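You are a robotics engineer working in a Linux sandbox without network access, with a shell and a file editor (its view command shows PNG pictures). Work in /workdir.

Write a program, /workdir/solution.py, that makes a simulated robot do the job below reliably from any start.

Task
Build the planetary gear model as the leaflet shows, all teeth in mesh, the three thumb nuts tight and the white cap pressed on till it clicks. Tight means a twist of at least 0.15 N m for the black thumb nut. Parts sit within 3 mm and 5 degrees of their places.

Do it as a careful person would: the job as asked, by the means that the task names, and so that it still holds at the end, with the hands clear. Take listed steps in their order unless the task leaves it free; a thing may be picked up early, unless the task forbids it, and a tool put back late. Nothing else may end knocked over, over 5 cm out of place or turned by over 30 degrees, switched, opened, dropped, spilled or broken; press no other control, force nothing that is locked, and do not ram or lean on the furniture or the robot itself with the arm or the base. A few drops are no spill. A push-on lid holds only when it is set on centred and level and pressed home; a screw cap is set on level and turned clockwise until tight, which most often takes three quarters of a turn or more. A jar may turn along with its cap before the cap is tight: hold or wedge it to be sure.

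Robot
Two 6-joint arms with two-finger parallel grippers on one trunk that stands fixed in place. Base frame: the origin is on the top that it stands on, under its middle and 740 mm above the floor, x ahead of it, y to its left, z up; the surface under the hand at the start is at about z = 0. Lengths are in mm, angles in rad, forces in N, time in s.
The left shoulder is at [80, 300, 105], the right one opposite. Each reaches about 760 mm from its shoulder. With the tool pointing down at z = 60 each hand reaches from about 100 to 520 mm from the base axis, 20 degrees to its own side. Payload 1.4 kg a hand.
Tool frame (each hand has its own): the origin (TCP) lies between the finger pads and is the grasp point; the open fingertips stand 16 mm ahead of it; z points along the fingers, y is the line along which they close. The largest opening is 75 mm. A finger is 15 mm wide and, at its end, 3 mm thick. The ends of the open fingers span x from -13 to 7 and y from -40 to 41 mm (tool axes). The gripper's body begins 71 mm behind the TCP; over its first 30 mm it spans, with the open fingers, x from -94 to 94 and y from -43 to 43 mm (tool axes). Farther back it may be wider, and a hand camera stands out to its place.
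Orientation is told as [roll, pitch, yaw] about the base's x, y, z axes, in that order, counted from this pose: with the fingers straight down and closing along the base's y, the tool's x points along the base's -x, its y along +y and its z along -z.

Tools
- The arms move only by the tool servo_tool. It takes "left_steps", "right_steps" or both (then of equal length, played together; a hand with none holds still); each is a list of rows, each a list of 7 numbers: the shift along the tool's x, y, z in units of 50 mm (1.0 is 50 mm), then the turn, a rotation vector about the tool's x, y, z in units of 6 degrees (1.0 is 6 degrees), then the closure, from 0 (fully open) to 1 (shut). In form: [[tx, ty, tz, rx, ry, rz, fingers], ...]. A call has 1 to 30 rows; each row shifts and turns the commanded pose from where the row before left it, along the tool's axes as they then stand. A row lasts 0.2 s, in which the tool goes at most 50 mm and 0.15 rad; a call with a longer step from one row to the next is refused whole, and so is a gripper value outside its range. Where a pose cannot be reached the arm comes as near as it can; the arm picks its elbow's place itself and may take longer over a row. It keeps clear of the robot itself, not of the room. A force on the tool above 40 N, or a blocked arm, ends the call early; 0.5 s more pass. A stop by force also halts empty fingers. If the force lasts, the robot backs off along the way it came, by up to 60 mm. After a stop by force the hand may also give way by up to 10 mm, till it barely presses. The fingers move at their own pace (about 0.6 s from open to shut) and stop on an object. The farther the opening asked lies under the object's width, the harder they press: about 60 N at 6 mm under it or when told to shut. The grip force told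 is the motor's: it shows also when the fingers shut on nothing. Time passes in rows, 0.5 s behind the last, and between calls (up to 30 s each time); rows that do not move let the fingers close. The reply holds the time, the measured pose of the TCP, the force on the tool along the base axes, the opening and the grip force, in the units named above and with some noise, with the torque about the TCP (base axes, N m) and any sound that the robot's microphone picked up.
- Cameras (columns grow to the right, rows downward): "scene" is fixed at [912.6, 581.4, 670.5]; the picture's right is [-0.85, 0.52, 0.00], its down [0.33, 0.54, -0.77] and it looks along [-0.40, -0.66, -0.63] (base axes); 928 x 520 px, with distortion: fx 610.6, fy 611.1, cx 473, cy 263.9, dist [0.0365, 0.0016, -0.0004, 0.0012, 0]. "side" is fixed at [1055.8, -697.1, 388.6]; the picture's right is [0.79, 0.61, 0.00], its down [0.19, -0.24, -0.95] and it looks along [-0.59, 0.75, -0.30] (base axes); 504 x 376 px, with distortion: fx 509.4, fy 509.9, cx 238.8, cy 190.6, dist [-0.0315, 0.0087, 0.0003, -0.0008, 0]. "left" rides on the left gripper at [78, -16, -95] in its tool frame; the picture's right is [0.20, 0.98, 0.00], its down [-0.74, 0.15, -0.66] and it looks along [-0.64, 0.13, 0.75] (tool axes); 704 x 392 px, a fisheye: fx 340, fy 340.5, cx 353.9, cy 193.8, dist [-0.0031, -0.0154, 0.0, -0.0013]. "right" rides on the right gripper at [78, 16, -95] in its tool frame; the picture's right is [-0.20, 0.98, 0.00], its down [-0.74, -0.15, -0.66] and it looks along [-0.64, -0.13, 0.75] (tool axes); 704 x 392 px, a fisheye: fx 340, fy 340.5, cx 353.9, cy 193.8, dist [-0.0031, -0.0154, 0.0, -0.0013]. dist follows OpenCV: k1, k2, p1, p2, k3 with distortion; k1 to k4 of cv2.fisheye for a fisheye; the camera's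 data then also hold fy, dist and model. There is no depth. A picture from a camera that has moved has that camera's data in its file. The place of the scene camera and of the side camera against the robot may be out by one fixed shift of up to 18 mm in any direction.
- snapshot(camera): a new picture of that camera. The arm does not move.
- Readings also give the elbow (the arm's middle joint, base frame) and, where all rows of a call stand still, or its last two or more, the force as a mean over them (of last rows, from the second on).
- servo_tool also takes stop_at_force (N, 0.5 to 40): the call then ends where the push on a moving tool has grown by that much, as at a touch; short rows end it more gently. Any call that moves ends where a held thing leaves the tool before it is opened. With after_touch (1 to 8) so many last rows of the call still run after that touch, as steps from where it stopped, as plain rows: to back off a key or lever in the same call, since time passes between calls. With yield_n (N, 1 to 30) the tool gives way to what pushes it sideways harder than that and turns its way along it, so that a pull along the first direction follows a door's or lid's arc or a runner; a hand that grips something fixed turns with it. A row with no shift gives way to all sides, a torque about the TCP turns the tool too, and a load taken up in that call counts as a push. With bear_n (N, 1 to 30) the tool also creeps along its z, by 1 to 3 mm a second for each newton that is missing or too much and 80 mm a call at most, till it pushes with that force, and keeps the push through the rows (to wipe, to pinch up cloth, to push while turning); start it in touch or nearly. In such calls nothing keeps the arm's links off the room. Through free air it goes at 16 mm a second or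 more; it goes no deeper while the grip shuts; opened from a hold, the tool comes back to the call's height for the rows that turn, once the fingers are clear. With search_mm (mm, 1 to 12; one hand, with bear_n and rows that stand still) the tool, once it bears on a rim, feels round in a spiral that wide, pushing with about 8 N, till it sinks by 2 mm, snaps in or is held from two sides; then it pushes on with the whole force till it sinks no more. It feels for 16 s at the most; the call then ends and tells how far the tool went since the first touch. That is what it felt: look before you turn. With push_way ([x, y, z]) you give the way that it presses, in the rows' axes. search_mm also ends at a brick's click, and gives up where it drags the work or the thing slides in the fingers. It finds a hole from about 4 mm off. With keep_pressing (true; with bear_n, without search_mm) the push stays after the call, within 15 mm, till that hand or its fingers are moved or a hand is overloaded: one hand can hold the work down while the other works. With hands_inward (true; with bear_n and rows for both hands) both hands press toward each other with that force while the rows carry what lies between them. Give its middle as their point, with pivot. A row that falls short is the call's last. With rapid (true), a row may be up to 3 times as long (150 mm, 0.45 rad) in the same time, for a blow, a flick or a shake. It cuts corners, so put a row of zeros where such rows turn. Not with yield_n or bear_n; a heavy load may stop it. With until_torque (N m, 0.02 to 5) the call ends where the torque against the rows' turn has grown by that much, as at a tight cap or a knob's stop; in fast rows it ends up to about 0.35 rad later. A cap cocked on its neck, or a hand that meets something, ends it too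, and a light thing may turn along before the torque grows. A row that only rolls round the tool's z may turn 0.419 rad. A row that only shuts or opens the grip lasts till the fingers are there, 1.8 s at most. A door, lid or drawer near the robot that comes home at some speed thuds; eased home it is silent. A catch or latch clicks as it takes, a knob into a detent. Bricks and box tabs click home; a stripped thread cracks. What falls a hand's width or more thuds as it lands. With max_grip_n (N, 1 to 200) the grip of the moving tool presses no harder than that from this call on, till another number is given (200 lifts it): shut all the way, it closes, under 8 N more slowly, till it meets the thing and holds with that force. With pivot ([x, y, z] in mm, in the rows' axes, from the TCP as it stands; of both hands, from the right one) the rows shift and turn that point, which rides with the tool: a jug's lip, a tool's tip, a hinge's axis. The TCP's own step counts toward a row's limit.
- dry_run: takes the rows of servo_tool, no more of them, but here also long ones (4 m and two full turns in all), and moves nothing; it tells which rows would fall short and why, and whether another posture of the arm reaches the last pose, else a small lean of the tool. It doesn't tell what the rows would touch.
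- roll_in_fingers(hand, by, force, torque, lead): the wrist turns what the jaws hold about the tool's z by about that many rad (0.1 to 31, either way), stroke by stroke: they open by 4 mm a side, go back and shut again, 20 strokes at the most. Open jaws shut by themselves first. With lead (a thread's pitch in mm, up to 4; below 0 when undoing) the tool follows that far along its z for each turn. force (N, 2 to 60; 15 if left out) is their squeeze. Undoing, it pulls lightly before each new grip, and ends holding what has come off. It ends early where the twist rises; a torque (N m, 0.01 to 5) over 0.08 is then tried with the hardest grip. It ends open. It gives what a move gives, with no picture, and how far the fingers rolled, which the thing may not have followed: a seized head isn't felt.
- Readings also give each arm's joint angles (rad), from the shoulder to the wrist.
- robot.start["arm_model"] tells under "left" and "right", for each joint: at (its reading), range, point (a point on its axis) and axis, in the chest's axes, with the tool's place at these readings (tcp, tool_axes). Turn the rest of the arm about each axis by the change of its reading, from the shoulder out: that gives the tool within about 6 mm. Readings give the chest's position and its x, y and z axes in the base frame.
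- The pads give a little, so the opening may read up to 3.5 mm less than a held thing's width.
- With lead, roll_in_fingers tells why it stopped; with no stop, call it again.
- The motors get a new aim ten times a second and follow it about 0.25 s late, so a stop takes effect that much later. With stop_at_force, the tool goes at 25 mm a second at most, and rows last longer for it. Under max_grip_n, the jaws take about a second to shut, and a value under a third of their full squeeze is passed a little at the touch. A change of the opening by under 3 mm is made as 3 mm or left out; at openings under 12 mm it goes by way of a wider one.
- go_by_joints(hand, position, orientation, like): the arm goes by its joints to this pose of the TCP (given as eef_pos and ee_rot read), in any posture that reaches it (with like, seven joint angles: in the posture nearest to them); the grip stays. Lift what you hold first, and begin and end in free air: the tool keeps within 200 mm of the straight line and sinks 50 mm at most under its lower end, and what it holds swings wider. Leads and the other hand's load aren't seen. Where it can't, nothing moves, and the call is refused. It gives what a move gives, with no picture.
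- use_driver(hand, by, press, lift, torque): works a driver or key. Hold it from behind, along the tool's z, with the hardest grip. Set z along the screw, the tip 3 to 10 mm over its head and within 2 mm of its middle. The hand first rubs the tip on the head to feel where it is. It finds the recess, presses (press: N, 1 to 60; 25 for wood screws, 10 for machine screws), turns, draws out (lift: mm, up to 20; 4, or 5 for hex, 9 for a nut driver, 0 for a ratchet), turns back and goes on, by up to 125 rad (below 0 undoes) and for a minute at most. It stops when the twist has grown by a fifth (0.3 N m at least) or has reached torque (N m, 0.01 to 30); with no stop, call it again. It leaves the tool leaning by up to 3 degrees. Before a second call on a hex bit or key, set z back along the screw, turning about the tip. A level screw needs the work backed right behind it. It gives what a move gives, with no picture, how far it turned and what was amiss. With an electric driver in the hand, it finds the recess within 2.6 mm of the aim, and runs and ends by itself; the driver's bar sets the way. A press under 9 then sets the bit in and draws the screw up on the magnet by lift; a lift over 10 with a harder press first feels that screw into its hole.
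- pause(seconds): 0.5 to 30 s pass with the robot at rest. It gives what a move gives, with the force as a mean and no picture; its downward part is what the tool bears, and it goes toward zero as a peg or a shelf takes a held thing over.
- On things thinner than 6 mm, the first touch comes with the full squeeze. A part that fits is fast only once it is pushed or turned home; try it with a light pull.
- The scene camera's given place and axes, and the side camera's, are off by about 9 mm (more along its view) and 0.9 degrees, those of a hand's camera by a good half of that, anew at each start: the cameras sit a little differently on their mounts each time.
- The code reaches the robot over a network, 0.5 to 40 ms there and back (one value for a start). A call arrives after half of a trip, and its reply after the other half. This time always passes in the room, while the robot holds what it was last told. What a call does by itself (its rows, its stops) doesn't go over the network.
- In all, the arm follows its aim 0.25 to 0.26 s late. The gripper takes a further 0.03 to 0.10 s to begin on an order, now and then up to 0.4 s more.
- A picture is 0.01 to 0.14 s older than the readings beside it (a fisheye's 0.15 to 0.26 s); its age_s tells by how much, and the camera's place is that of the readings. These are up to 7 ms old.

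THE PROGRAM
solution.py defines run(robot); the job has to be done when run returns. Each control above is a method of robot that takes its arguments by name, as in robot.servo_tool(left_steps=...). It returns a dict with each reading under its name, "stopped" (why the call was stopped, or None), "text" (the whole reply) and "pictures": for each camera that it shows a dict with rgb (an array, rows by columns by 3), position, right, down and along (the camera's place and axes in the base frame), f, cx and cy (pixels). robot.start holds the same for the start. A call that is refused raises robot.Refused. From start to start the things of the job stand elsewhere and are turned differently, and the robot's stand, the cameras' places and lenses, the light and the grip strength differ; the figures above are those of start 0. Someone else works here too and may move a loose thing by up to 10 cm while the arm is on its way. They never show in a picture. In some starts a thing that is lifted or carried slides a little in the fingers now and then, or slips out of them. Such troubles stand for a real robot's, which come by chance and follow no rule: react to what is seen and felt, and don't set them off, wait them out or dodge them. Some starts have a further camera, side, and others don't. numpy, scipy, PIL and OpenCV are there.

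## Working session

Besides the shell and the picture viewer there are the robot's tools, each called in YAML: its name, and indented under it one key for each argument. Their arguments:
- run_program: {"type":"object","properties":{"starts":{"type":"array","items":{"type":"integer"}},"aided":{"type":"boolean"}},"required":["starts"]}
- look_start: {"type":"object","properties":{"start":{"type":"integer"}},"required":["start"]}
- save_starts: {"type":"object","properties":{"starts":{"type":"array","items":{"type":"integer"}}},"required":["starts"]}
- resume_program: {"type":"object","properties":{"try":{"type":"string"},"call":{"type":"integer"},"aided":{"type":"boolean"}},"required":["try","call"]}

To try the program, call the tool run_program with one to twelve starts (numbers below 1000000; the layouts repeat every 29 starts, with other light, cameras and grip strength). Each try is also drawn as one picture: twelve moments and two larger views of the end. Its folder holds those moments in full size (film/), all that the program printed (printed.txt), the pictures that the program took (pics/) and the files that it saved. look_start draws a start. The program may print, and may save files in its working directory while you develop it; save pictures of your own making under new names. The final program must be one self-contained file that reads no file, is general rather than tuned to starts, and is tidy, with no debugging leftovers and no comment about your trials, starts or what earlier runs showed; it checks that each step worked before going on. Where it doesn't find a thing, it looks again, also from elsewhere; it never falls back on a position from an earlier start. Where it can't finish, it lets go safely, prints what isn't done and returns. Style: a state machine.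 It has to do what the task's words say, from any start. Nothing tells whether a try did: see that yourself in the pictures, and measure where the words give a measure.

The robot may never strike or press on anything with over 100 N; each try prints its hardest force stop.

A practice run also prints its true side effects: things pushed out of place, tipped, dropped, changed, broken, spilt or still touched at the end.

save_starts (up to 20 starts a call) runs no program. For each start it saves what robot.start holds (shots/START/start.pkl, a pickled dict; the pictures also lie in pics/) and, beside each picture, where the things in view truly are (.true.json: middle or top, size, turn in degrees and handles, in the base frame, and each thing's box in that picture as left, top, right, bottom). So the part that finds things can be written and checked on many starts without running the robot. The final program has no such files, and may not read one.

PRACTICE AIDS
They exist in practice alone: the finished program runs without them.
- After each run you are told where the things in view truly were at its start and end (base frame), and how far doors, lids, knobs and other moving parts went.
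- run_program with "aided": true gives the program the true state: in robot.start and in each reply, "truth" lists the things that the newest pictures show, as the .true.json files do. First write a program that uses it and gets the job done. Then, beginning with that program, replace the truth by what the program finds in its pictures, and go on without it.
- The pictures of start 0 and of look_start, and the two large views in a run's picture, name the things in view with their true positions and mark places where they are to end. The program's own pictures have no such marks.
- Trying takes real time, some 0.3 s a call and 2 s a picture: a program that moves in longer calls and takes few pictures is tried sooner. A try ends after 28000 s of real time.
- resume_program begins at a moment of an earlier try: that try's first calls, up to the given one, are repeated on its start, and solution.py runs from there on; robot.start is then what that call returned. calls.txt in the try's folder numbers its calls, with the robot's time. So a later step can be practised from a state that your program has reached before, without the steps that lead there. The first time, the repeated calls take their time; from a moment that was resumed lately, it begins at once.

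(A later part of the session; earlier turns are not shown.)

```bash
cd /workdir; cat src/a_geometry.py src/b_shapes.py
```

```text
import cv2
import numpy as np
from numpy.linalg import inv, norm
from scipy.spatial.transform import Rotation

DEG = np.pi / 180
UP = np.array([0.0, 0.0, 1.0])


class Trouble(Exception):
    """A step did not come off; the text says what was seen or felt."""


# ---------------------------------------------------------------- rigid motions

def turned(vector):
    """The rotation matrix of a rotation vector."""
    return cv2.Rodrigues(np.array(vector, float))[0]


def turn_of(matrix):
    """The rotation vector of a rotation matrix."""
    return Rotation.from_matrix(matrix).as_rotvec()


def frame(place=(0, 0, 0), axes=None):
    pose = np.eye(4)
    pose[:3, 3] = place
    if axes is not None:
        pose[:3, :3] = axes
    return pose


def upright(place, yaw=0.0):
    return frame(place, turned(yaw * UP))


def carry(pose, points):
    return np.asarray(points, float) @ pose[:3, :3].T + pose[:3, 3]


def nudged(pose, step):
    """The pose after a shift and a turn (six numbers) in its own axes."""
    return pose @ frame(step[:3], turned(step[3:]))


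def step_between(first, second):
    relative = inv(first) @ second
    return np.r_[relative[:3, 3], turn_of(relative[:3, :3])]


def raised(pose, height):
    return frame(height * UP) @ pose


def swung(pose, point, vector):
    """The pose turned about a fixed point."""
    return frame(point, turned(vector)) @ frame(-np.asarray(point)) @ pose


def yaw_of(pose):
    return np.arctan2(pose[1, 0] - pose[0, 1], pose[0, 0] + pose[1, 1])


def lean_of(pose):
    return np.arccos(np.clip(pose[2, 2], -1, 1))


def wrap(angle, period=2 * np.pi):
    return (angle + period / 2) % period - period / 2


def polar(radius, angle, z=0.0):
    return np.array([radius * np.cos(angle), radius * np.sin(angle), z])


def hand_axes(heading, lean):
    """Fingers pointing down, leaning towards the heading and closing across it."""
    return turned(heading * UP) @ turned([0, -lean, 0]) @ np.diag([-1.0, 1.0, -1.0])


def spread(across, up, tip, yaw):
    """The covariance of an upright thing's pose."""
    return np.diag(np.square([across, across, up, tip, tip, yaw]))


# ---------------------------------------------------------------- what things look like

def ring_edge(radius, z, at=(0, 0), arc=(0, 2 * np.pi)):
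    """Points on a level circle, each with its tangent."""
    count = int(np.clip(radius * (arc[1] - arc[0]) / 1.6, 12, 150))
    a = arc[0] + (np.arange(count) + 0.5) * (arc[1] - arc[0]) / count
    return np.c_[at[0] + radius * np.cos(a), at[1] + radius * np.sin(a), np.full(count, z),
                 -np.sin(a), np.cos(a), np.zeros(count)]


def line_edge(start, end, pitch=1.6):
    """Points on a straight edge, each with its tangent."""
    start, way = np.array(start, float), np.subtract(end, start)
    count = max(2, round(norm(way) / pitch))
    share = (np.arange(count)[:, None] + 0.5) / count
    return np.c_[start + way * share, np.tile(way / norm(way), (count, 1))]


def repeated(edges, fold):
    """The edges, set all round the axis so many times."""
    edges = np.vstack(edges)
    turns = [turned(2 * np.pi * k / fold * UP).T for k in range(fold)]
    return [np.c_[edges[:, :3] @ axes, edges[:, 3:] @ axes] for axes in turns]


class Shape:
    """A thing's edges and bulk in its own frame, whose z is its axis.

    edges: what can be seen without knowing how the thing is turned; marks: what shows its turn,
    fold times round; walls: upright cylinders (x, y, radius, z0, z1), seen by their outlines;
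    tubes: solids (x, y, outer radius, inner radius, z0, z1) that hide what lies behind them;
    skirts: edges of side faces, running anticlockwise, that show only where the face does.
    """

    def __init__(self, edges=(), walls=(), tubes=(), marks=(), fold=1, skirts=()):
        self.edges, self.walls, self.marks, self.fold = list(edges), walls, list(marks), fold
        self.tubes, self.skirts = np.array(tubes, float).reshape(-1, 6), list(skirts)

    def outline(self, eye, marks=True):
        edges = self.edges + (self.marks if marks else [])
        for skirt in self.skirts:
            sight = eye - skirt[:, :3]
            edges = edges + [skirt[np.cross(sight, skirt[:, 3:])[:, 2] > 0.2 * norm(sight, axis=1)]]
        for x, y, radius, low, high in self.walls:
            towards = np.arctan2(eye[1] - y, eye[0] - x)
            aside = np.arccos(min(1, radius / np.hypot(eye[0] - x, eye[1] - y)))
            for angle in (towards - aside, towards + aside):
                foot = polar(radius, angle) + (x, y, 0)
                edges = edges + [line_edge(foot + low * UP, foot + high * UP)]
        return np.vstack(edges)

    def hides(self, points, eye):
        """Which of the points lie behind this thing for the eye."""
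        x, y, outer, inner, low, high = self.tubes.T
        way = eye - points
        dx, dy = points[:, :1] - x, points[:, 1:2] - y
        a = way[:, :1] ** 2 + way[:, 1:2] ** 2 + 1e-9
        b, c = dx * way[:, :1] + dy * way[:, 1:2], dx * dx + dy * dy

        def within(radius):
            root = np.sqrt(np.maximum(b * b - a * (c - radius ** 2), 0))
            return (-b - root) / a, (-b + root) / a

        levels = np.sort([(z - points[:, 2:]) / (way[:, 2:] + 1e-9) for z in (low + 0.1, high - 0.1)], 0)
        enter, leave = within(outer - 0.1)
        enter = np.maximum(np.maximum(enter, levels[0]), 0)
        leave = np.minimum(np.minimum(leave, levels[1]), 1)
        bore_in, bore_out = within(inner + 0.1)
        return ((enter < leave) & ~((inner > 0) & (bore_in <= enter) & (leave <= bore_out))).any(1)


STUDS = [polar(45, k * 120 * DEG + np.pi)[:2] for k in range(3)]
PLATE_TOP = 9.4           # above the kit board
SEAT, GEAR_SEAT, CENTRE_TOP, SHOULDER, STUD_TOP = 1.7, 2.1, 16.5, 20.7, 39.6     # above the plate


def plate_shape():
    edges = repeated([line_edge((85, -74, 0), (85, 74, 0), 3)], 4)
    edges += [ring_edge(8, 0.7, at) for at in STUDS + [(0, 0)]]
    walls = [(0, 0, 5.85, 3, CENTRE_TOP - 2)]
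    tubes = [(0, 0, 6, 0, 0, CENTRE_TOP)]
    for x, y in STUDS:
        walls += [(x, y, 5.85, 3, SHOULDER - 2), (x, y, 2.5, SHOULDER + 2, STUD_TOP - 3)]
        tubes += [(x, y, 5.85, 0, 0, SHOULDER), (x, y, 2.5, 0, 0, STUD_TOP)]
    return Shape(edges, walls, tubes)


def gear_marks():
    return repeated([line_edge((20, 0.8 * s, 17), (24.5, 0.8 * s, 17), 2) for s in (1, -1)]
                    + [line_edge((25.35, s, 4), (25.35, s, 13), 3) for s in (1, -1)], 15)


def carrier_rim(z):
    return [ring_edge(9.5, z, (-45, 0), (65 * DEG, 295 * DEG)), ring_edge(16, z, arc=(-28 * DEG, 28 * DEG)),
            line_edge((-17, 7.1, z), (-37, 7.1, z)), line_edge((-37, -7.1, z), (-17, -7.1, z))]


PLATE = plate_shape()
BEARING = Shape([ring_edge(radius, 8) for radius in (14.05, 11.6, 8.6, 6)], [(0, 0, 14, 1, 7)],
                [(0, 0, 13.8, 6, 0, 8)], skirts=[ring_edge(13.9, 0)])
PLANET = Shape([ring_edge(18.85, 17), ring_edge(6.15, 17)], (), [(0, 0, 25.2, 6.15, 0, 16.7)], gear_marks(), 15)
SUN = Shape([ring_edge(18.85, 17), ring_edge(3, 60)], [(0, 0, 8.4, 19, 36), (0, 0, 4, 53.5, 58.5)],
            [(0, 0, 25.2, 0, 0, 16.7), (0, 0, 8.2, 0, 17, 38), (0, 0, 6.5, 0, 38, 52), (0, 0, 3.7, 0, 52, 59.5)],
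            gear_marks(), 15, [ring_edge(8.4, 17), ring_edge(8.4, 38)])
SHANK = Shape(SUN.edges, SUN.walls, SUN.tubes,
              repeated([line_edge(polar(7.5, 30 * DEG, 39), polar(7.5, 30 * DEG, 50), 1)], 6), 6, SUN.skirts)
RING = Shape([ring_edge(78, 19), ring_edge(71.3, 19)], (), [(0, 0, 77.5, 65, 0, 19)],
             repeated([line_edge((66, 0.8 * s, 19), (70.5, 0.8 * s, 19), 2) for s in (1, -1)], 45), 45, [ring_edge(78, 0)])
CARRIER = Shape([ring_edge(9, 6)], (),
                [(0, 0, 14, 9, 0, 6)] + [(*(k * at), 6.5, 0, 0, 6) for at in STUDS for k in (0.4, 0.6, 0.8, 1)],
                repeated([ring_edge(3.05, 6, (-45, 0))] + carrier_rim(6), 3), 3, repeated(carrier_rim(0.1), 3))
NUT = Shape([ring_edge(11.2, 14), ring_edge(3.05, 14)], [(0, 0, 12.05, 5, 12)], [(0, 0, 11.5, 0, 4, 13.8)],
            skirts=[ring_edge(11.8, 3.9)])
WHEEL = Shape([ring_edge(26.1, 12), ring_edge(20.9, 12), ring_edge(12.15, 14)], [(0, 0, 27.3, 2, 9)],
              [(0, 0, 26, 21, 0, 11.7), (0, 0, 11.5, 0, 0, 14)],
              repeated([line_edge((6.7, -3.2, 14), (6.7, 3.2, 14))], 6), 6, [ring_edge(27, 0)])
CAP = Shape([ring_edge(7.2, 14), ring_edge(10, 11.5)], [(0, 0, 10, 1, 10.5)],
            [(0, 0, 9.8, 0, 0, 11.5), (0, 0, 7.2, 0, 0, 14)], skirts=[ring_edge(10, 0)])

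# The leaflet's frame lies on the table under the middle of its lower edge; it leans back along -x.
LEAFLET_HALF, LEAFLET_FOOT, LEAFLET_TOP = 210, np.array([0.0, 0.0, 5.0]), np.array([-148.5, 0.0, 267.0])
LEAFLET_CORNERS = np.array([end + (0, side * LEAFLET_HALF, 0) for end, side in
                            ((LEAFLET_FOOT, -1), (LEAFLET_FOOT, 1), (LEAFLET_TOP, 1), (LEAFLET_TOP, -1))])
LEAFLET = Shape([line_edge(LEAFLET_CORNERS[k - 1], LEAFLET_CORNERS[k], 5) for k in range(4)])

# A finger's outline as its own hand's camera sees it; y counts from the pad outwards.
FINGER = np.array([(-64.08, 2.33, -50), (-6.31, -1.13, 14.22), (5.5, -0.5, 16), (6.08, 1.91, 15.8),
                   (6.28, 6.66, -11.5), (6.44, 22.65, -50)])


def finger_points(points, side, opening):
    return (points + (0, opening / 2, 0)) * (1, side, 1)


def open_fingers_shape():
    edges = []
    for side in (1, -1):
        corners = finger_points(FINGER, side, 75)
        for k, (start, end) in enumerate([(0.4, 0.95), (0.15, 0.85), (0.25, 0.75), (0.05, 0.9), (0.1, 0.7)]):
            way = corners[k + 1] - corners[k]
            edges.append(line_edge(corners[k] + start * way, corners[k] + end * way, 0.4 if k == 2 else 2))
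    return Shape(edges)


OPEN_FINGERS = open_fingers_shape()




class Blob:
    """How a thing stands out in a picture: its colour, and points on it and beside it.

    colour is a hue in degrees, "white" or "black"; the thing looks the same fold times round.
    """

    def __init__(self, colour, inside, outside, contrast, fold=0):
        self.colour, self.contrast = colour, contrast
        self.inside, self.outside = (np.vstack(edges)[:, :3] for edges in (inside, outside))
        self.inside, self.outside = (points[::1 + len(points) // 36] for points in (self.inside, self.outside))
        self.yaws = np.arange(0, 360 / fold, 10) * DEG if fold else [0.0]


def square_edge(half):
    return repeated([line_edge((half, -half, 0), (half, half, 0), 20)], 4)


def leaflet_edge(grown):
    corners = LEAFLET_CORNERS.mean(0) + grown * (LEAFLET_CORNERS - LEAFLET_CORNERS.mean(0))
    return [line_edge(corners[k - 1], corners[k], 45) for k in range(4)]


PLATE_BLOB = Blob("white", square_edge(74), square_edge(106), 0.25, 4)
LEAFLET_BLOB = Blob("white", leaflet_edge(0.95), leaflet_edge(1.1), 0.05)
LEAFLET_BLOB.yaws = np.arange(-24, 25, 6) * DEG
```

```bash
cd /workdir; cat src/c_vision.py
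```

```text
# ---------------------------------------------------------------- pictures

class Fit:
    """A thing as found in a picture: pose, its covariance, and the share of its edges that were seen."""

    def __init__(self, pose, cover, support, count):
        self.pose, self.cover, self.support, self.count = pose, cover, support, count


class View:
    """A picture together with its lens and the camera's pose."""

    def __init__(self, picture, pose=None):
        self.rgb = np.asarray(picture["rgb"], np.float32)
        self.focal = np.array([picture["f"], picture.get("fy", picture["f"])])
        self.centre = np.array([picture["cx"], picture["cy"]])
        self.dist = list(picture.get("dist", [0] * 5))
        self.fisheye = picture.get("model") == "fisheye"
        axes = np.array([picture["right"], picture["down"], picture["along"]], float).T
        self.pose = frame(picture["position"], Rotation.from_matrix(axes).as_matrix()) if pose is None else pose
        self.clear = np.zeros(self.rgb.shape[:2], np.uint8)
        self.clear[3:-3, 3:-3] = 1
        if self.fisheye:
            rows, columns = np.indices(self.clear.shape)
            self.clear[np.hypot(columns - self.centre[0], rows - self.centre[1]) > 342] = 0
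        self._fields = {}

    def pixels(self, points):
        """Where points, given in the camera's frame, show."""
        k = self.dist
        if self.fisheye:
            aside = np.hypot(points[..., 0], points[..., 1]) + 1e-9
            angle = np.arctan2(aside, points[..., 2])
            bent = angle * np.polyval([k[3], k[2], k[1], k[0], 1], angle ** 2)
            return points[..., :2] * (bent / aside)[..., None] * self.focal + self.centre
        x, y = points[..., 0] / points[..., 2], points[..., 1] / points[..., 2]
        r2 = x * x + y * y
        gain = np.polyval([k[4], k[1], k[0], 1], r2)
        bent = [x * gain + 2 * k[2] * x * y + k[3] * (r2 + 2 * x * x),
                y * gain + 2 * k[3] * x * y + k[2] * (r2 + 2 * y * y)]
        return np.stack(bent, -1) * self.focal + self.centre

    def project(self, points):
        return self.pixels(carry(inv(self.pose), points))

    def sample(self, image, pixels, how=cv2.INTER_LINEAR):
        """The image's values at an array of pixels."""
        flat = np.asarray(pixels, np.float32).reshape(-1, 2)
        block = np.resize(flat, (len(flat) // 256 + 1, 256, 2))
        values = cv2.remap(image, block, None, how, borderMode=cv2.BORDER_REPLICATE)
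        values = values.reshape(-1, *image.shape[2:])[:len(flat)]
        return values.reshape(pixels.shape[:-1] + image.shape[2:])

    def in_sight(self, points, others=()):
        """Which points are in the picture and not behind the fingers or the given (shape, pose) pairs."""
        seen = self.sample(self.clear, self.project(points), cv2.INTER_NEAREST) > 0
        for shape, pose in others:
            back = inv(pose)
            seen &= ~shape.hides(carry(back, points), carry(back, self.pose[:3, 3]))
        return seen

    def blank_fingers(self, tool, opening):
        base = np.array([(-70, 0, -62), (-70, 24, -62), (7, 0, -62), (7, 28, -62)])
        mask = np.zeros_like(self.clear)
        for side in (1, -1):
            for part in (FINGER[:5], np.vstack([FINGER[[0, 1, 4, 5]], base])):
                corners = finger_points(part, side, opening)
                rims = np.linspace(corners[:, None], corners[None], 5).reshape(-1, 3)
                hull = cv2.convexHull(self.project(carry(tool, rims)).round().astype(np.int32))
                cv2.fillConvexPoly(mask, hull, 1)
        self.clear[cv2.dilate(mask, np.ones((5, 5), np.uint8)) > 0] = 0

    def tint(self, colour):
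        """For each pixel, how much it is of the colour."""
        smooth = cv2.GaussianBlur(self.rgb, (0, 0), 0.6)
        if colour == "white":
            return np.log(smooth.min(2) + 8)
        if colour == "black":
            return -np.log(smooth.max(2) + 8)
        hue, saturation, value = cv2.split(cv2.cvtColor(smooth, cv2.COLOR_RGB2HSV))
        return saturation * value / (value + 30) * np.exp(-(wrap(hue - colour, 360) / 18) ** 2)

    def scan(self, blob, middle, reach, pitch, apart):
        """Level poses within reach (along x and y) of the middle where the blob shows, the clearest first."""
        tint = self.tint(blob.colour)
        shifts = np.mgrid[-reach[0]:reach[0] + 1:pitch, -reach[1]:reach[1] + 1:pitch, 0:1].reshape(3, -1).T
        places = (middle + shifts)[self.in_sight(middle + shifts + blob.inside.mean(0))]
        if not len(places):
            return []
        scores = []
        for yaw in blob.yaws:
            inside, outside = (self.sample(tint, self.project(places[:, None] + points @ turned(yaw * UP).T))
                               for points in (blob.inside, blob.outside))
            scores.append((np.quantile(inside, 0.3, 1) + inside.mean(1)
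                           - np.quantile(outside, 0.7, 1) - outside.mean(1)) / 2)
        yaws, scores, found = np.argmax(scores, 0), np.max(scores, 0), []
        while scores.max() > blob.contrast and len(found) < 8:
            best = scores.argmax()
            found.append(upright(places[best], blob.yaws[yaws[best]]))
            scores[norm(places - places[best], axis=1) < apart] = -1
        return found

    def edge_field(self, blur):
        """The strength and direction of the picture's edges, as doubled angles."""
        if 0 not in self._fields:
            smooth = cv2.GaussianBlur(self.rgb, (0, 0), 0.8)
            gx, gy = cv2.Sobel(smooth, -1, 1, 0) / 8, cv2.Sobel(smooth, -1, 0, 1) / 8
            field = np.dstack([(gx * gx - gy * gy).sum(2), 2 * (gx * gy).sum(2)])
            size = norm(field, axis=2, keepdims=True) + 1e-6
            self._fields[0] = field / size * np.minimum(np.sqrt(size) / 12, 1) * self.clear[..., None]
        if blur not in self._fields:
            self._fields[blur] = cv2.GaussianBlur(self._fields[0], (0, 0), blur)
        return self._fields[blur]

    def edges_of(self, shape, pose, others=(), marks=True):
        """The shape's edge points that this picture should show."""
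        edges = shape.outline(carry(inv(pose), self.pose[:3, 3]), marks)
        return edges[self.in_sight(carry(pose, edges[:, :3]), [(shape, pose), *others])]

    def drawn(self, edges, pose):
        """Pixels and normals of edge points."""
        pixels = self.project(carry(pose, edges[:, :3]))
        along = self.project(carry(pose, edges[:, :3] + 0.1 * edges[:, 3:])) - pixels
        return pixels, along[:, ::-1] * (1, -1) / (norm(along, axis=1, keepdims=True) + 1e-9)

    def slopes(self, edges, pose):
        """How the pixels move with each of the six numbers of a small step of the pose."""
        pixels = self.project(carry(pose, edges[:, :3]))
        sizes = [0.01] * 3 + [1e-4] * 3
        return np.array([(self.project(carry(nudged(pose, step), edges[:, :3])) - pixels) / size
                         for size, step in zip(sizes, np.diag(sizes))])

    def match(self, pixels, normals, blur):
        """How well the picture's edges lie along the given ones."""
        doubled = np.c_[normals[:, 0] ** 2 - normals[:, 1] ** 2, 2 * normals[:, 0] * normals[:, 1]]
        return (self.sample(self.edge_field(blur), pixels) * doubled.astype(np.float32)).sum((-1, -2))

    def nearest_edges(self, pixels, normals, reach):
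        """Distance along each normal to the likeliest edge, and that edge's strength."""
        steps = np.arange(-reach - 1, reach + 1.01, 0.5)
        across = pixels[:, None] + steps[:, None] * normals[:, None]
        along = (normals[:, ::-1] * (-1, 1))[:, None]
        profile = sum(self.sample(self.rgb, across + k * along) for k in (-0.8, 0, 0.8)) / 3
        rise = norm(profile[:, 2:] - profile[:, :-2], axis=2)
        before, here, after = rise[:, :-2], rise[:, 1:-1], rise[:, 2:]
        score = np.sqrt(here) * (here > before) * (here >= after) * np.exp(-0.5 * (steps[2:-2] / reach) ** 2)
        best = np.arange(len(pixels)), score.argmax(1)
        bend = np.minimum(before[best] - 2 * here[best] + after[best], -1e-6)
        offset = np.clip(0.25 * (before[best] - after[best]) / bend, -0.5, 0.5)
        return steps[2:-2][best[1]] + offset, here[best] * (score[best] > 0)

    def search(self, edges, pose, cover, seed):
        """The pose within the covariance whose edges match the picture best, by narrowing random draws."""
        rng = np.random.default_rng(seed)
        edges = rng.permutation(edges)[:250]
        start, prior, least = pose, inv(cover), cover * 1e-4
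        for _ in range(9):
            pixels, normals = self.drawn(edges, pose)
            steps = rng.multivariate_normal(np.zeros(6), cover * 1.7, 1500)
            moves = np.tensordot(steps, self.slopes(edges, pose), 1)
            blur = float(np.clip(round(np.abs(moves).mean() / 2.5), 1, 5))
            total = steps + step_between(start, pose)
            score = self.match(pixels + moves, normals, blur) / len(edges)
            best = steps[np.argsort(0.002 * ((total @ prior) * total).sum(1) - score)[:40]]
            pose, cover = nudged(pose, best.mean(0)), np.cov(best.T) * 0.8 + least
        return pose

    def refine(self, shape, pose, start, cover, others, marks):
        """Pulls the edges on to the picture's, held back by what was known (start and its covariance)."""
        prior = inv(cover)
        for reach in (3, 2, 2):
            edges = self.edges_of(shape, pose, others, marks)
            if len(edges) < 12:
                return Fit(start, cover, 0, 0)
            pixels, normals = self.drawn(edges, pose)
            gaps, strength = self.nearest_edges(pixels, normals, reach)
            rows = (self.slopes(edges, pose) * normals).sum(2).T
            step, gone = np.zeros(6), step_between(start, pose)
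            for _ in range(5):
                weights = np.clip(strength / 12 - 0.25, 0, 1) / (1 + ((gaps - rows @ step) / 0.5) ** 2) / 0.7 ** 2
                known = rows.T @ (rows * weights[:, None]) + prior
                step = np.linalg.solve(known, rows.T @ (weights * gaps) - prior @ gone)
            pose = nudged(pose, step)
        support = np.mean((strength > 5) & (np.abs(gaps - rows @ step) < 0.9))
        return Fit(pose, inv(known), support, len(edges))

    def best_turn(self, shape, pose, others):
        """The pose turned about its axis till the shape's marks match."""
        def score(turn):
            edges = self.edges_of(shape, turn, others)
            return self.match(*self.drawn(edges, turn), 1.0) / len(edges) if len(edges) else -1

        period = 2 * np.pi / shape.fold
        angles = np.linspace(-period / 2, period / 2, max(16, round(period / (1.5 * DEG))), endpoint=False)
        return max((pose @ upright((0, 0, 0), angle) for angle in angles), key=score)

    def track(self, shape, pose, cover, others=(), turn_known=True, tries=2):
        """Finds a thing near the pose where it is expected."""
        edges = self.edges_of(shape, pose, others, turn_known)
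        if len(edges) < 12:
            return Fit(pose, cover, 0, 0)
        guesses = [pose] + [self.search(edges, pose, cover, seed) for seed in range(tries)]
        fit = max((self.refine(shape, guess, pose, cover, others, turn_known) for guess in guesses),
                  key=lambda found: found.support * np.sqrt(found.count))
        if turn_known or not shape.marks:
            return fit
        turn = inv(fit.pose) @ self.best_turn(shape, fit.pose, others)
        back = np.kron(np.eye(2), turn[:3, :3])
        cover = back.T @ cover @ back + spread(0, 0, 0, 2 * DEG)
        return self.refine(shape, fit.pose @ turn, pose @ turn, cover, others, True)
```

```bash
cd /workdir; cat src/d_arm.py
```

```text
# ---------------------------------------------------------------- one arm

JOINTS = [0, 1, 3, 4, 5, 6]                                      # the third of the seven readings is fixed
STIFFNESS = np.array([70.0, 70.0, 60.0, 20.0, 12.0, 12.0])       # N m / rad
DRAG = np.array([6.0, 22.0, 18.0, 21.0, 16.0, 12.0]) / 1000      # a moving joint trails its command by this
SAG = np.array([0.0, 5.0, 5.0, 0.0, 0.0, 0.0]) / 1000            # the joint's weight pulls it this far
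BREAKAWAY = np.array([13.0, 52.0, 38.0, 30.0, 28.0, 21.0]) / 1000  # the least one-row pulse that moves a joint
PULSE_GAIN = np.array([0.5, 0.9, 0.9, 0.55, 0.6, 0.55])          # motion for each rad of pulse beyond that
SCATTER = np.array([1.2, 4.0, 8.0, 2.2, 2.0, 1.5]) / 1000         # how much the motion of one pulse varies
PLAY = np.array([3.0, 1.5, 1.5, 3.0, 3.0, 3.0]) / 1000           # what no calibration tells of a joint
STRETCHED = 0.62                                                  # below this the elbow is too straight to work with
FOLDED = np.array([0.0, -0.35, 1.45, 1.25, 1.57, 0.0])            # the hand drawn in, above the leaflet
PARKED, ACROSS = -0.9, 1.5                                        # the folded arm swung outwards or inwards
FINGERTIP = np.array([5.5, 0.0, 18.3])                            # the leaning fingers' lowest point
OPEN = 75.0
ROW_UNITS = np.repeat([50, 6 * DEG], 3)
GRAIN = np.repeat([0.1, 0.001], 3)                                # rows count in whole steps of this size


class Arm:
    """One arm, with what its camera has shown of where the hand truly is.

    errors holds the shift of the arm's base (3), the joints' offsets (6) and the step from the
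    camera's nominal mount to its true one (6).
    """

    def __init__(self, robot, side):
        self.robot, self.side = robot, side
        model, chest = robot.start["arm_model"][side], np.array(robot.start["chest position"])
        self.zero = np.array(model["at"])[JOINTS]
        self.limits = np.array(model["range"])[JOINTS]
        self.pivots = np.array(model["point"])[JOINTS] + chest
        self.spindles = np.array(model["axis"])[JOINTS]
        self.spindles /= norm(self.spindles, axis=1, keepdims=True)
        self.tip = frame(model["tcp"] + chest, Rotation.from_matrix(np.transpose(model["tool_axes"])).as_matrix())
        s = self.outwards = 1 if side == "left" else -1
        axes = [[0.2017 * s, -0.7392, -0.6426], [0.9794, 0.1527 * s, 0.1319 * s], [0, -0.656, 0.7548]]
        self.mount = frame((78, -16 * s, -95), Rotation.from_matrix(axes).as_matrix())
        self.errors = np.zeros(15)
        self.cover = np.diag(np.square([22, 22, 5] + [2.5 * DEG] * 6 + [6] * 3 + [0.6 * DEG] * 3))
        self.breakaway = np.array([BREAKAWAY, BREAKAWAY])
        self.read(robot.start)
        self.aim, self.command = self.joints, self.chain(self.joints)[0]
        self.closure = 1 - min(self.opening / OPEN, 1)

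    # -- kinematics

    def chain(self, joints):
        """The tool's pose by the nominal model, and its Jacobian."""
        pose, pivots, spindles = np.eye(4), [], []
        for pivot, spindle, angle in zip(self.pivots, self.spindles, joints - self.zero):
            pivots.append(carry(pose, pivot))
            spindles.append(pose[:3, :3] @ spindle)
            axes = turned(spindle * angle)
            pose = pose @ frame(pivot - axes @ pivot, axes)
        pose = pose @ self.tip
        return pose, np.hstack([np.cross(spindles, pose[:3, 3] - pivots), spindles]).T

    def tool_at(self, joints, errors=None):
        errors = self.errors if errors is None else errors
        return frame(errors[:3]) @ self.chain(joints + errors[3:9])[0]

    def camera_at(self, joints, errors=None):
        errors = self.errors if errors is None else errors
        return self.tool_at(joints, errors) @ nudged(self.mount, errors[9:])

    @property
    def tool(self):
        return self.tool_at(self.joints)

    def miss(self, goal, joints):
        """Shift and turn from the tool to the goal, and the Jacobian there."""
        pose, jacobian = self.chain(joints + self.errors[3:9])
        return np.r_[goal[:3, 3] - pose[:3, 3] - self.errors[:3], turn_of(goal[:3, :3] @ pose[:3, :3].T)], jacobian

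    def joints_for(self, goal, near=None):
        joints = np.array(self.aim if near is None else near)
        scale = np.array([1, 1, 1, 200, 200, 200])
        for _ in range(50):
            miss, jacobian = self.miss(goal, joints)
            miss, jacobian = miss * scale, jacobian * scale[:, None]
            if norm(miss) < 1e-3:
                return self.limits.mean(1) + wrap(joints - self.limits.mean(1))
            step = np.linalg.solve(jacobian.T @ jacobian + 0.01 * np.eye(6), jacobian.T @ miss)
            joints += step * min(1, 0.3 / np.abs(step).max())
        raise Trouble(f"the {self.side} arm cannot reach {goal[:3, 3].round()}")

    def room(self, goal):
        """How far from its limit the tightest joint would be at this pose."""
        try:
            joints = self.joints_for(goal, self.zero)
        except Trouble:
            return -1.0
        return min((joints - self.limits[:, 0]).min(), (self.limits[:, 1] - joints).min(), joints[2] - STRETCHED)

    def eased(self, goal):
        """The pose, leaning outwards as much more as the arm needs to reach it."""
        across = self.bearing_to(goal[:3, 3]) + np.pi / 2
        for lean in np.arange(0, 40, 2) * DEG:
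            pose = swung(goal, goal[:3, 3], polar(-lean, across))
            if self.room(pose) > 0.03:
                return pose
        raise Trouble(f"the {self.side} arm cannot reach {goal[:3, 3].round()}")

    def bearing_to(self, place):
        way = place[:2] - self.pivots[0, :2] - self.errors[:2]
        return np.arctan2(way[1], way[0])

    # -- readings and commands

    def read(self, reply):
        rough = np.array(reply[f"{self.side}_joint angles"])[JOINTS]
        pose, jacobian = self.chain(rough)
        rows = jacobian[:3]
        gap = reply[f"{self.side}_eef_pos"] - pose[:3, 3]
        self.joints = rough + rows.T @ np.linalg.solve(rows @ rows.T + 200 ** 2 * np.eye(3), gap)
        self.opening = reply[f"{self.side}_gripper_width"]
        self.squeeze = reply[f"{self.side}_gripper_force"]
        self.force = np.array(reply[f"{self.side}_force"])
        self.moment = np.array(reply[f"{self.side}_moment"])

    def play(self, path, opening=None, **options):
        """Commands the joint vectors of the path, a row each, with more rows where a step is too long."""
        if opening is not None:
            self.closure = float(np.clip(1 - opening / OPEN, 0, 1))
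        longest = np.array([45, 0.135]) * (3 if options.get("rapid") else 1)
        aims = [self.aim]
        for joints in np.clip(path, self.limits[:, 0] + 0.003, self.limits[:, 1] - 0.003):
            step = step_between(self.chain(aims[-1])[0], self.chain(joints)[0])
            pieces = int(max(norm(step[:3]) / longest[0], norm(step[3:]) / longest[1])) + 1
            aims += list(np.linspace(aims[-1], joints, pieces + 1)[1:])
        for start in range(1, len(aims), 30):
            rows = []
            for self.aim in aims[start:start + 30]:
                step = np.round(step_between(self.command, self.chain(self.aim)[0]) / GRAIN) * GRAIN
                self.command = nudged(self.command, step)
                rows.append([*(step / ROW_UNITS).tolist(), self.closure])
            reply = self.robot.servo_tool(**{f"{self.side}_steps": rows}, **options)
            self.read(reply)
            if reply["stopped"]:
                self.aim, self.command = self.joints, self.chain(self.joints)[0]
                raise Trouble(f"the {self.side} arm was stopped: {reply['stopped']}")

    def wait(self, seconds=0.5):
        self.read(self.robot.pause(seconds=seconds))

    def path_to(self, goal, stride, start=None):
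        """Joint vectors along the straight line from the tool to the goal."""
        joints = self.joints if start is None else start
        pose = self.tool_at(joints)
        step = step_between(pose, goal)
        count = int(max(norm(step[:3]) / stride, norm(step[3:]) / (stride / 280))) + 1
        path = []
        for share in np.arange(1, count + 1) / count:
            joints = self.joints_for(nudged(pose, step * share), joints)
            path.append(joints)
        return path

    def lead(self, path):
        """The commands that make the joints keep to the path in spite of their friction."""
        ways = np.diff([self.joints] + list(path), axis=0)
        sense = np.clip((0.5 * ways + 0.1 * ways.sum(0)) / 0.002, -1, 1)
        return list(path + sense * DRAG - SAG)

    def move(self, *goals, stride=30, opening=None):
        """Goes through the goals in straight lines and lets the joints rest at the last."""
        path = []
        for goal in goals:
            path += self.path_to(goal, stride, path[-1] if path else None)
        commands = self.lead(path)
        self.play(commands + [commands[-1], path[-1] - SAG], opening)

    def swing(self, poses, opening, **options):
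        """Sets the fingers and then goes briskly through the poses, a row each."""
        path = []
        for pose in poses:
            path.append(self.joints_for(pose, path[-1] if path else self.joints))
        commands = self.lead(path)
        self.play([self.aim] + commands + [commands[-1], path[-1] - SAG], opening, **options)

    def travel(self, goal, height, opening=None):
        """Goes up to the height, across, and down to the goal."""
        corners = [raised(pose, height - pose[2, 3]) for pose in (self.tool, goal) if pose[2, 3] < height - 5]
        self.move(*[self.eased(pose) for pose in corners + [goal]], opening=opening)

    def fold(self, swing):
        """Draws the arm in and swings it about its base."""
        self.play([np.r_[self.aim[0], FOLDED[1:]]] + [np.r_[swing, FOLDED[1:]]] * 2)

    def bend_for(self, joints, point, force):
        """How far the command must lie beyond the joints for the tool to press down at the point."""
        pose, jacobian = self.chain(joints + self.errors[3:9])
        lever = point - pose[:3, 3] - self.errors[:3]
        return jacobian.T @ np.r_[-UP, np.cross(lever, -UP)] * force / 1000 / STIFFNESS

    def press(self, goal, point, force):
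        """Presses straight down at the point, with the given force once the tool is at the goal."""
        joints = self.joints_for(goal, self.joints)
        command = joints - SAG + self.bend_for(joints, point, force)
        try:
            self.play(list(np.linspace(self.aim, command, 9)[1:]) + [command] * 4)
        except Trouble:
            pass                    # a hard press ends as a blocked arm
        self.relax()

    def relax(self):
        """Takes back the command to where the joints are."""
        for _ in range(2):
            self.play(list(np.linspace(self.aim, self.joints - SAG, 3)[1:]))

    def miss_below(self, goal, point):
        """The miss and the Jacobian of a point of the tool, as they would be after a drop by the shoulder alone."""
        miss, jacobian = self.miss(goal, self.joints)
        shift, drop = np.eye(6), np.eye(6)
        shift[:3, 3:] = np.cross(goal[:3, :3] @ point, np.eye(3))
        shoulder = shift @ jacobian[:, 1]
        drop[:, 2] = -shoulder / shoulder[2]
        drop[2, 2] = 1
        return drop @ shift @ miss, drop @ shift @ jacobian

    def settle(self, goal, across, heights, tilt=1.2 * DEG, yaw=1.2 * DEG, point=(0, 0, 0), tries=12):
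        """Taps the joints, which stick, with short pulses till the point hovers between the heights over the goal."""
        scale = 1 / np.array([across, across, np.ptp(heights) / 2, tilt, tilt, yaw])
        for _ in range(tries):
            miss, jacobian = self.miss_below(goal, point)
            miss[2] += np.mean(heights)
            miss, jacobian = miss * scale, jacobian * scale[:, None]
            if max(norm(miss[:2]), abs(miss[2]), np.abs(miss[3:]).max()) < 1:
                return True
            self.tap(self.likeliest_step(miss, jacobian))
        return False

    def tap(self, step):
        """Moves the joints by about the step, and learns how hard each has to be tapped."""
        side, before = (step > 0).astype(int), self.joints
        wanted = np.minimum(0.85 * np.abs(step), 0.03)
        size = self.breakaway[side, range(6)] + wanted / PULSE_GAIN
        self.play([before - SAG + np.sign(step) * size, before - SAG + 0.5 * step], rapid=True)
        short = wanted - np.sign(step) * (self.joints - before)
        learnt = np.clip(0.5 * short / PULSE_GAIN, -0.005, 0.004) + 0.05 * BREAKAWAY * (short > 0.6 * wanted)
        self.breakaway[side, range(6)] += learnt * (step != 0)
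        self.breakaway = np.clip(self.breakaway, 0.5 * BREAKAWAY, 1.6 * BREAKAWAY + 0.004)

    @staticmethod
    def likeliest_step(miss, jacobian):
        """The step, of as few joints as may be, that most likely leaves each part of the miss under one."""
        def solved(moving):
            step = np.zeros(6)
            step[moving] = np.linalg.lstsq(jacobian[:, moving], miss, rcond=None)[0]
            return step

        def risk(step):
            doubt = np.hypot(norm(jacobian * (SCATTER * (step != 0) + 0.15 * np.abs(step)), axis=1), 0.15)
            left = np.maximum(np.abs(miss - jacobian @ step) - 0.7, 0)
            return np.sum(0.5 * (left / doubt) ** 2 + np.log1p(doubt ** 2) / 2 + left)

        return min((solved((choice >> np.arange(6)) % 2 == 1) for choice in range(1, 64)), key=risk)

    def lower(self, depth, force):
        """Lowers the tool by the shoulder alone, which keeps it on its line, and leans on what it meets."""
        rest, lever = self.joints - SAG, -self.chain(self.joints)[1][2, 1]
        leads = np.linspace(DRAG[1], 1.5 * DRAG[1] + depth / lever + force * lever / 1000 / STIFFNESS[1], 6)
        self.play([rest + lead * np.eye(6)[1] for lead in (*leads, leads[-1])])

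    def grip(self, opening, force=200):
        self.play([self.aim] * (6 if force < 200 else 2), opening, max_grip_n=force)

    # -- the hand's camera

    def look(self, blank=True):
        self.wait()
        picture = self.robot.snapshot(camera=self.side)["pictures"][self.side]
        view = View(picture, self.camera_at(self.joints))
        if blank:
            view.blank_fingers(self.tool, self.opening)
        return view

    def learn(self, effect, expected, fit, prior):
        """Corrects the errors by a fit that was made with the given prior covariance."""
        gain = self.cover @ effect.T @ inv(prior)
        self.errors = self.errors + gain @ step_between(expected, fit.pose)
        self.cover = self.cover - gain @ (prior - fit.cover) @ gain.T

    def effect(self, pose, camera_at):
        """How a fixed thing seems to move with each of the errors."""
        camera = camera_at(self.errors)
        return np.array([step_between(pose, camera @ inv(camera_at(self.errors + step)) @ pose)
                         for step in np.eye(15) * 1e-4]).T / 1e-4

    def find_plate(self, view, plate, others=()):
        """Finds the plate, whose pose is the world's anchor, and learns the arm's errors from it."""
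        effect = self.effect(plate, lambda errors: self.camera_at(self.joints, errors))
        play = effect[:, 3:9] * PLAY
        prior = effect @ self.cover @ effect.T + play @ play.T + spread(0.5, 0.5, 0.1 * DEG, 0.1 * DEG)
        fit = view.track(PLATE, plate, prior, others, tries=4 if prior[0, 0] > 25 else 1)
        if fit.support < 0.55 or fit.count < 50:
            return None
        self.learn(effect, plate, fit, prior)
        camera = self.camera_at(self.joints)
        fit.pose, view.pose = camera @ inv(view.pose) @ fit.pose, camera
        return fit

    def find_fingers(self):
        """Learns how the camera sits on the hand from the outline of the open fingers."""
        view, tool = self.look(blank=False), self.tool
        effect = self.effect(tool, lambda errors: tool @ nudged(self.mount, errors[9:]))
        prior = effect @ self.cover @ effect.T + spread(0.1, 0.1, 0.3 * DEG, 0.3 * DEG)
        fit = view.track(OPEN_FINGERS, tool, prior, tries=4)
        if fit.support < 0.8:
            return False
        self.learn(effect, tool, fit, prior)
        return True
```

```bash
cd /workdir; cat src/e_parts.py
```

```text
# ---------------------------------------------------------------- the kit

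BOARD = 9.0               # the kit board's thickness; it lies on the top that the robot stands on


class Part:
    """One kind of part.

    The fingers close on it at hold (in its own frame, their tips' lowest point), where it is width
    wide; radius and height bound it, and it lies rest above the board.
    """

    def __init__(self, name, shape, blob, radius, height, width, hold, squeeze=50, rest=0.0):
        self.name, self.shape, self.blob, self.radius, self.height = name, shape, blob, radius, height
        self.width, self.hold, self.squeeze, self.rest = width, np.array(hold, float), squeeze, rest


CARRIER_BLOB = Blob(135, [ring_edge(12, 6)] + repeated([line_edge((-16, 0, 6), (-40, 0, 6), 4)], 3),
                    repeated([ring_edge(36, 3, arc=(-25 * DEG, 25 * DEG))], 3), 0.15, 3)
A_BEARING = Part("bearing", BEARING, Blob(2, [ring_edge(10, 8)], [ring_edge(21, 6)], 0.06), 14, 8, 28, (0, 0, -0.5))
THE_SUN = Part("sun gear", SUN, Blob(47, [ring_edge(16, 15)], [ring_edge(42, 8)], 0.2), 25.5, 60, 50.5, (0, 0, 3))
A_PLANET = Part("planet gear", PLANET, Blob(198, [ring_edge(16, 15)], [ring_edge(38, 8)], 0.1), 25.5, 17, 50.5,
                (0, 0, 3))
THE_RING = Part("ring gear", RING, Blob(354, [ring_edge(73, 15)], [ring_edge(40, 8), ring_edge(102, 8)], 0.2),
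                78, 19, 13, (0, 71.5, 3))
THE_CARRIER = Part("carrier", CARRIER, CARRIER_BLOB, 54, 6, 14, (-27, 0, -1), rest=8)
A_NUT = Part("thumb nut", NUT, Blob("black", [ring_edge(7, 10)], [ring_edge(25, 7)], 0.25), 12, 14, 24, (0, 0, 4))
THE_WHEEL = Part("hand wheel", WHEEL, Blob(22, [ring_edge(22, 9)], [ring_edge(42, 6)], 0.2), 27, 14, 54, (0, 0, 3))
THE_CAP = Part("white cap", CAP, Blob("white", [ring_edge(6, 9)], [ring_edge(22, 7)], 0.4), 10, 14, 20, (0, 0, 3), 35)
PARTS = [A_BEARING, THE_SUN, A_PLANET, THE_RING, THE_CARRIER, A_NUT, THE_WHEEL, THE_CAP]


class Job:
    """One part to be fitted on the plate, at the slot (x, y), till its underside is at the height seat.

    On its way down it passes gates: (height, play) where it meets a pin's tip, a shoulder or teeth.
    The hand's heading at the slot is free, or one of headings (in the plate's frame).
    """

    def __init__(self, part, slot, gates, seat, pushes, twist=5 * DEG, headings=None):
        self.part, self.slot, self.gates, self.seat = part, np.array(slot), gates, seat
        self.pushes, self.twist, self.headings = pushes, twist, headings
        self.failures = 0

    def at(self, height, yaw=0.0):
        return upright((*self.slot, height), yaw)


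def leaflet_steps():
    """The leaflet's steps; the jobs within one step may be done in any order."""
    centre, firm, light = (0, 0), (22, 24, 32, 38), (6, 12, 22)
    bearing_top, gear_top = SEAT + 8, GEAR_SEAT + 17
    neck_top, hex_top, shaft_top = GEAR_SEAT + 38, GEAR_SEAT + 52, GEAR_SEAT + 60
    return [
        [Job(A_BEARING, centre, [(CENTRE_TOP, 0.4)], SEAT, firm)]
        + [Job(A_BEARING, at, [(STUD_TOP, 1.5), (SHOULDER, 0.4)], SEAT, firm) for at in STUDS],
        [Job(THE_SUN, centre, [(CENTRE_TOP, 1.0), (bearing_top, 0.5)], GEAR_SEAT, light + firm)],
        [Job(A_PLANET, at, [(STUD_TOP, 1.5), (gear_top, 0.7), (bearing_top, 0.5)], GEAR_SEAT, light + firm, 1.5 * DEG,
             np.arctan2(at[1], at[0]) + np.r_[-30:31:6, 150:211:6] * DEG) for at in (STUDS[1], STUDS[2], STUDS[0])],
        [Job(THE_RING, centre, [(gear_top, 0.5)], 0, light, 0.5 * DEG, np.arange(30, 360, 120) * DEG)],
        [Job(THE_CARRIER, centre, [(shaft_top, 1.0), (STUD_TOP, 0.4)], SHOULDER, light[:2], 0.5 * DEG,
             np.arange(0, 360, 120) * DEG)],
        [Job(A_NUT, at, [(STUD_TOP, 0.8)], STUD_TOP - 7, light[:1]) for at in (STUDS[0], STUDS[2], STUDS[1])],
        [Job(THE_WHEEL, centre, [(shaft_top, 1.0), (hex_top, 0.5)], neck_top, light + firm, 1.5 * DEG)],
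        [Job(THE_CAP, centre, [(shaft_top, 0.4)], hex_top, (12,) + firm)],
    ]
```

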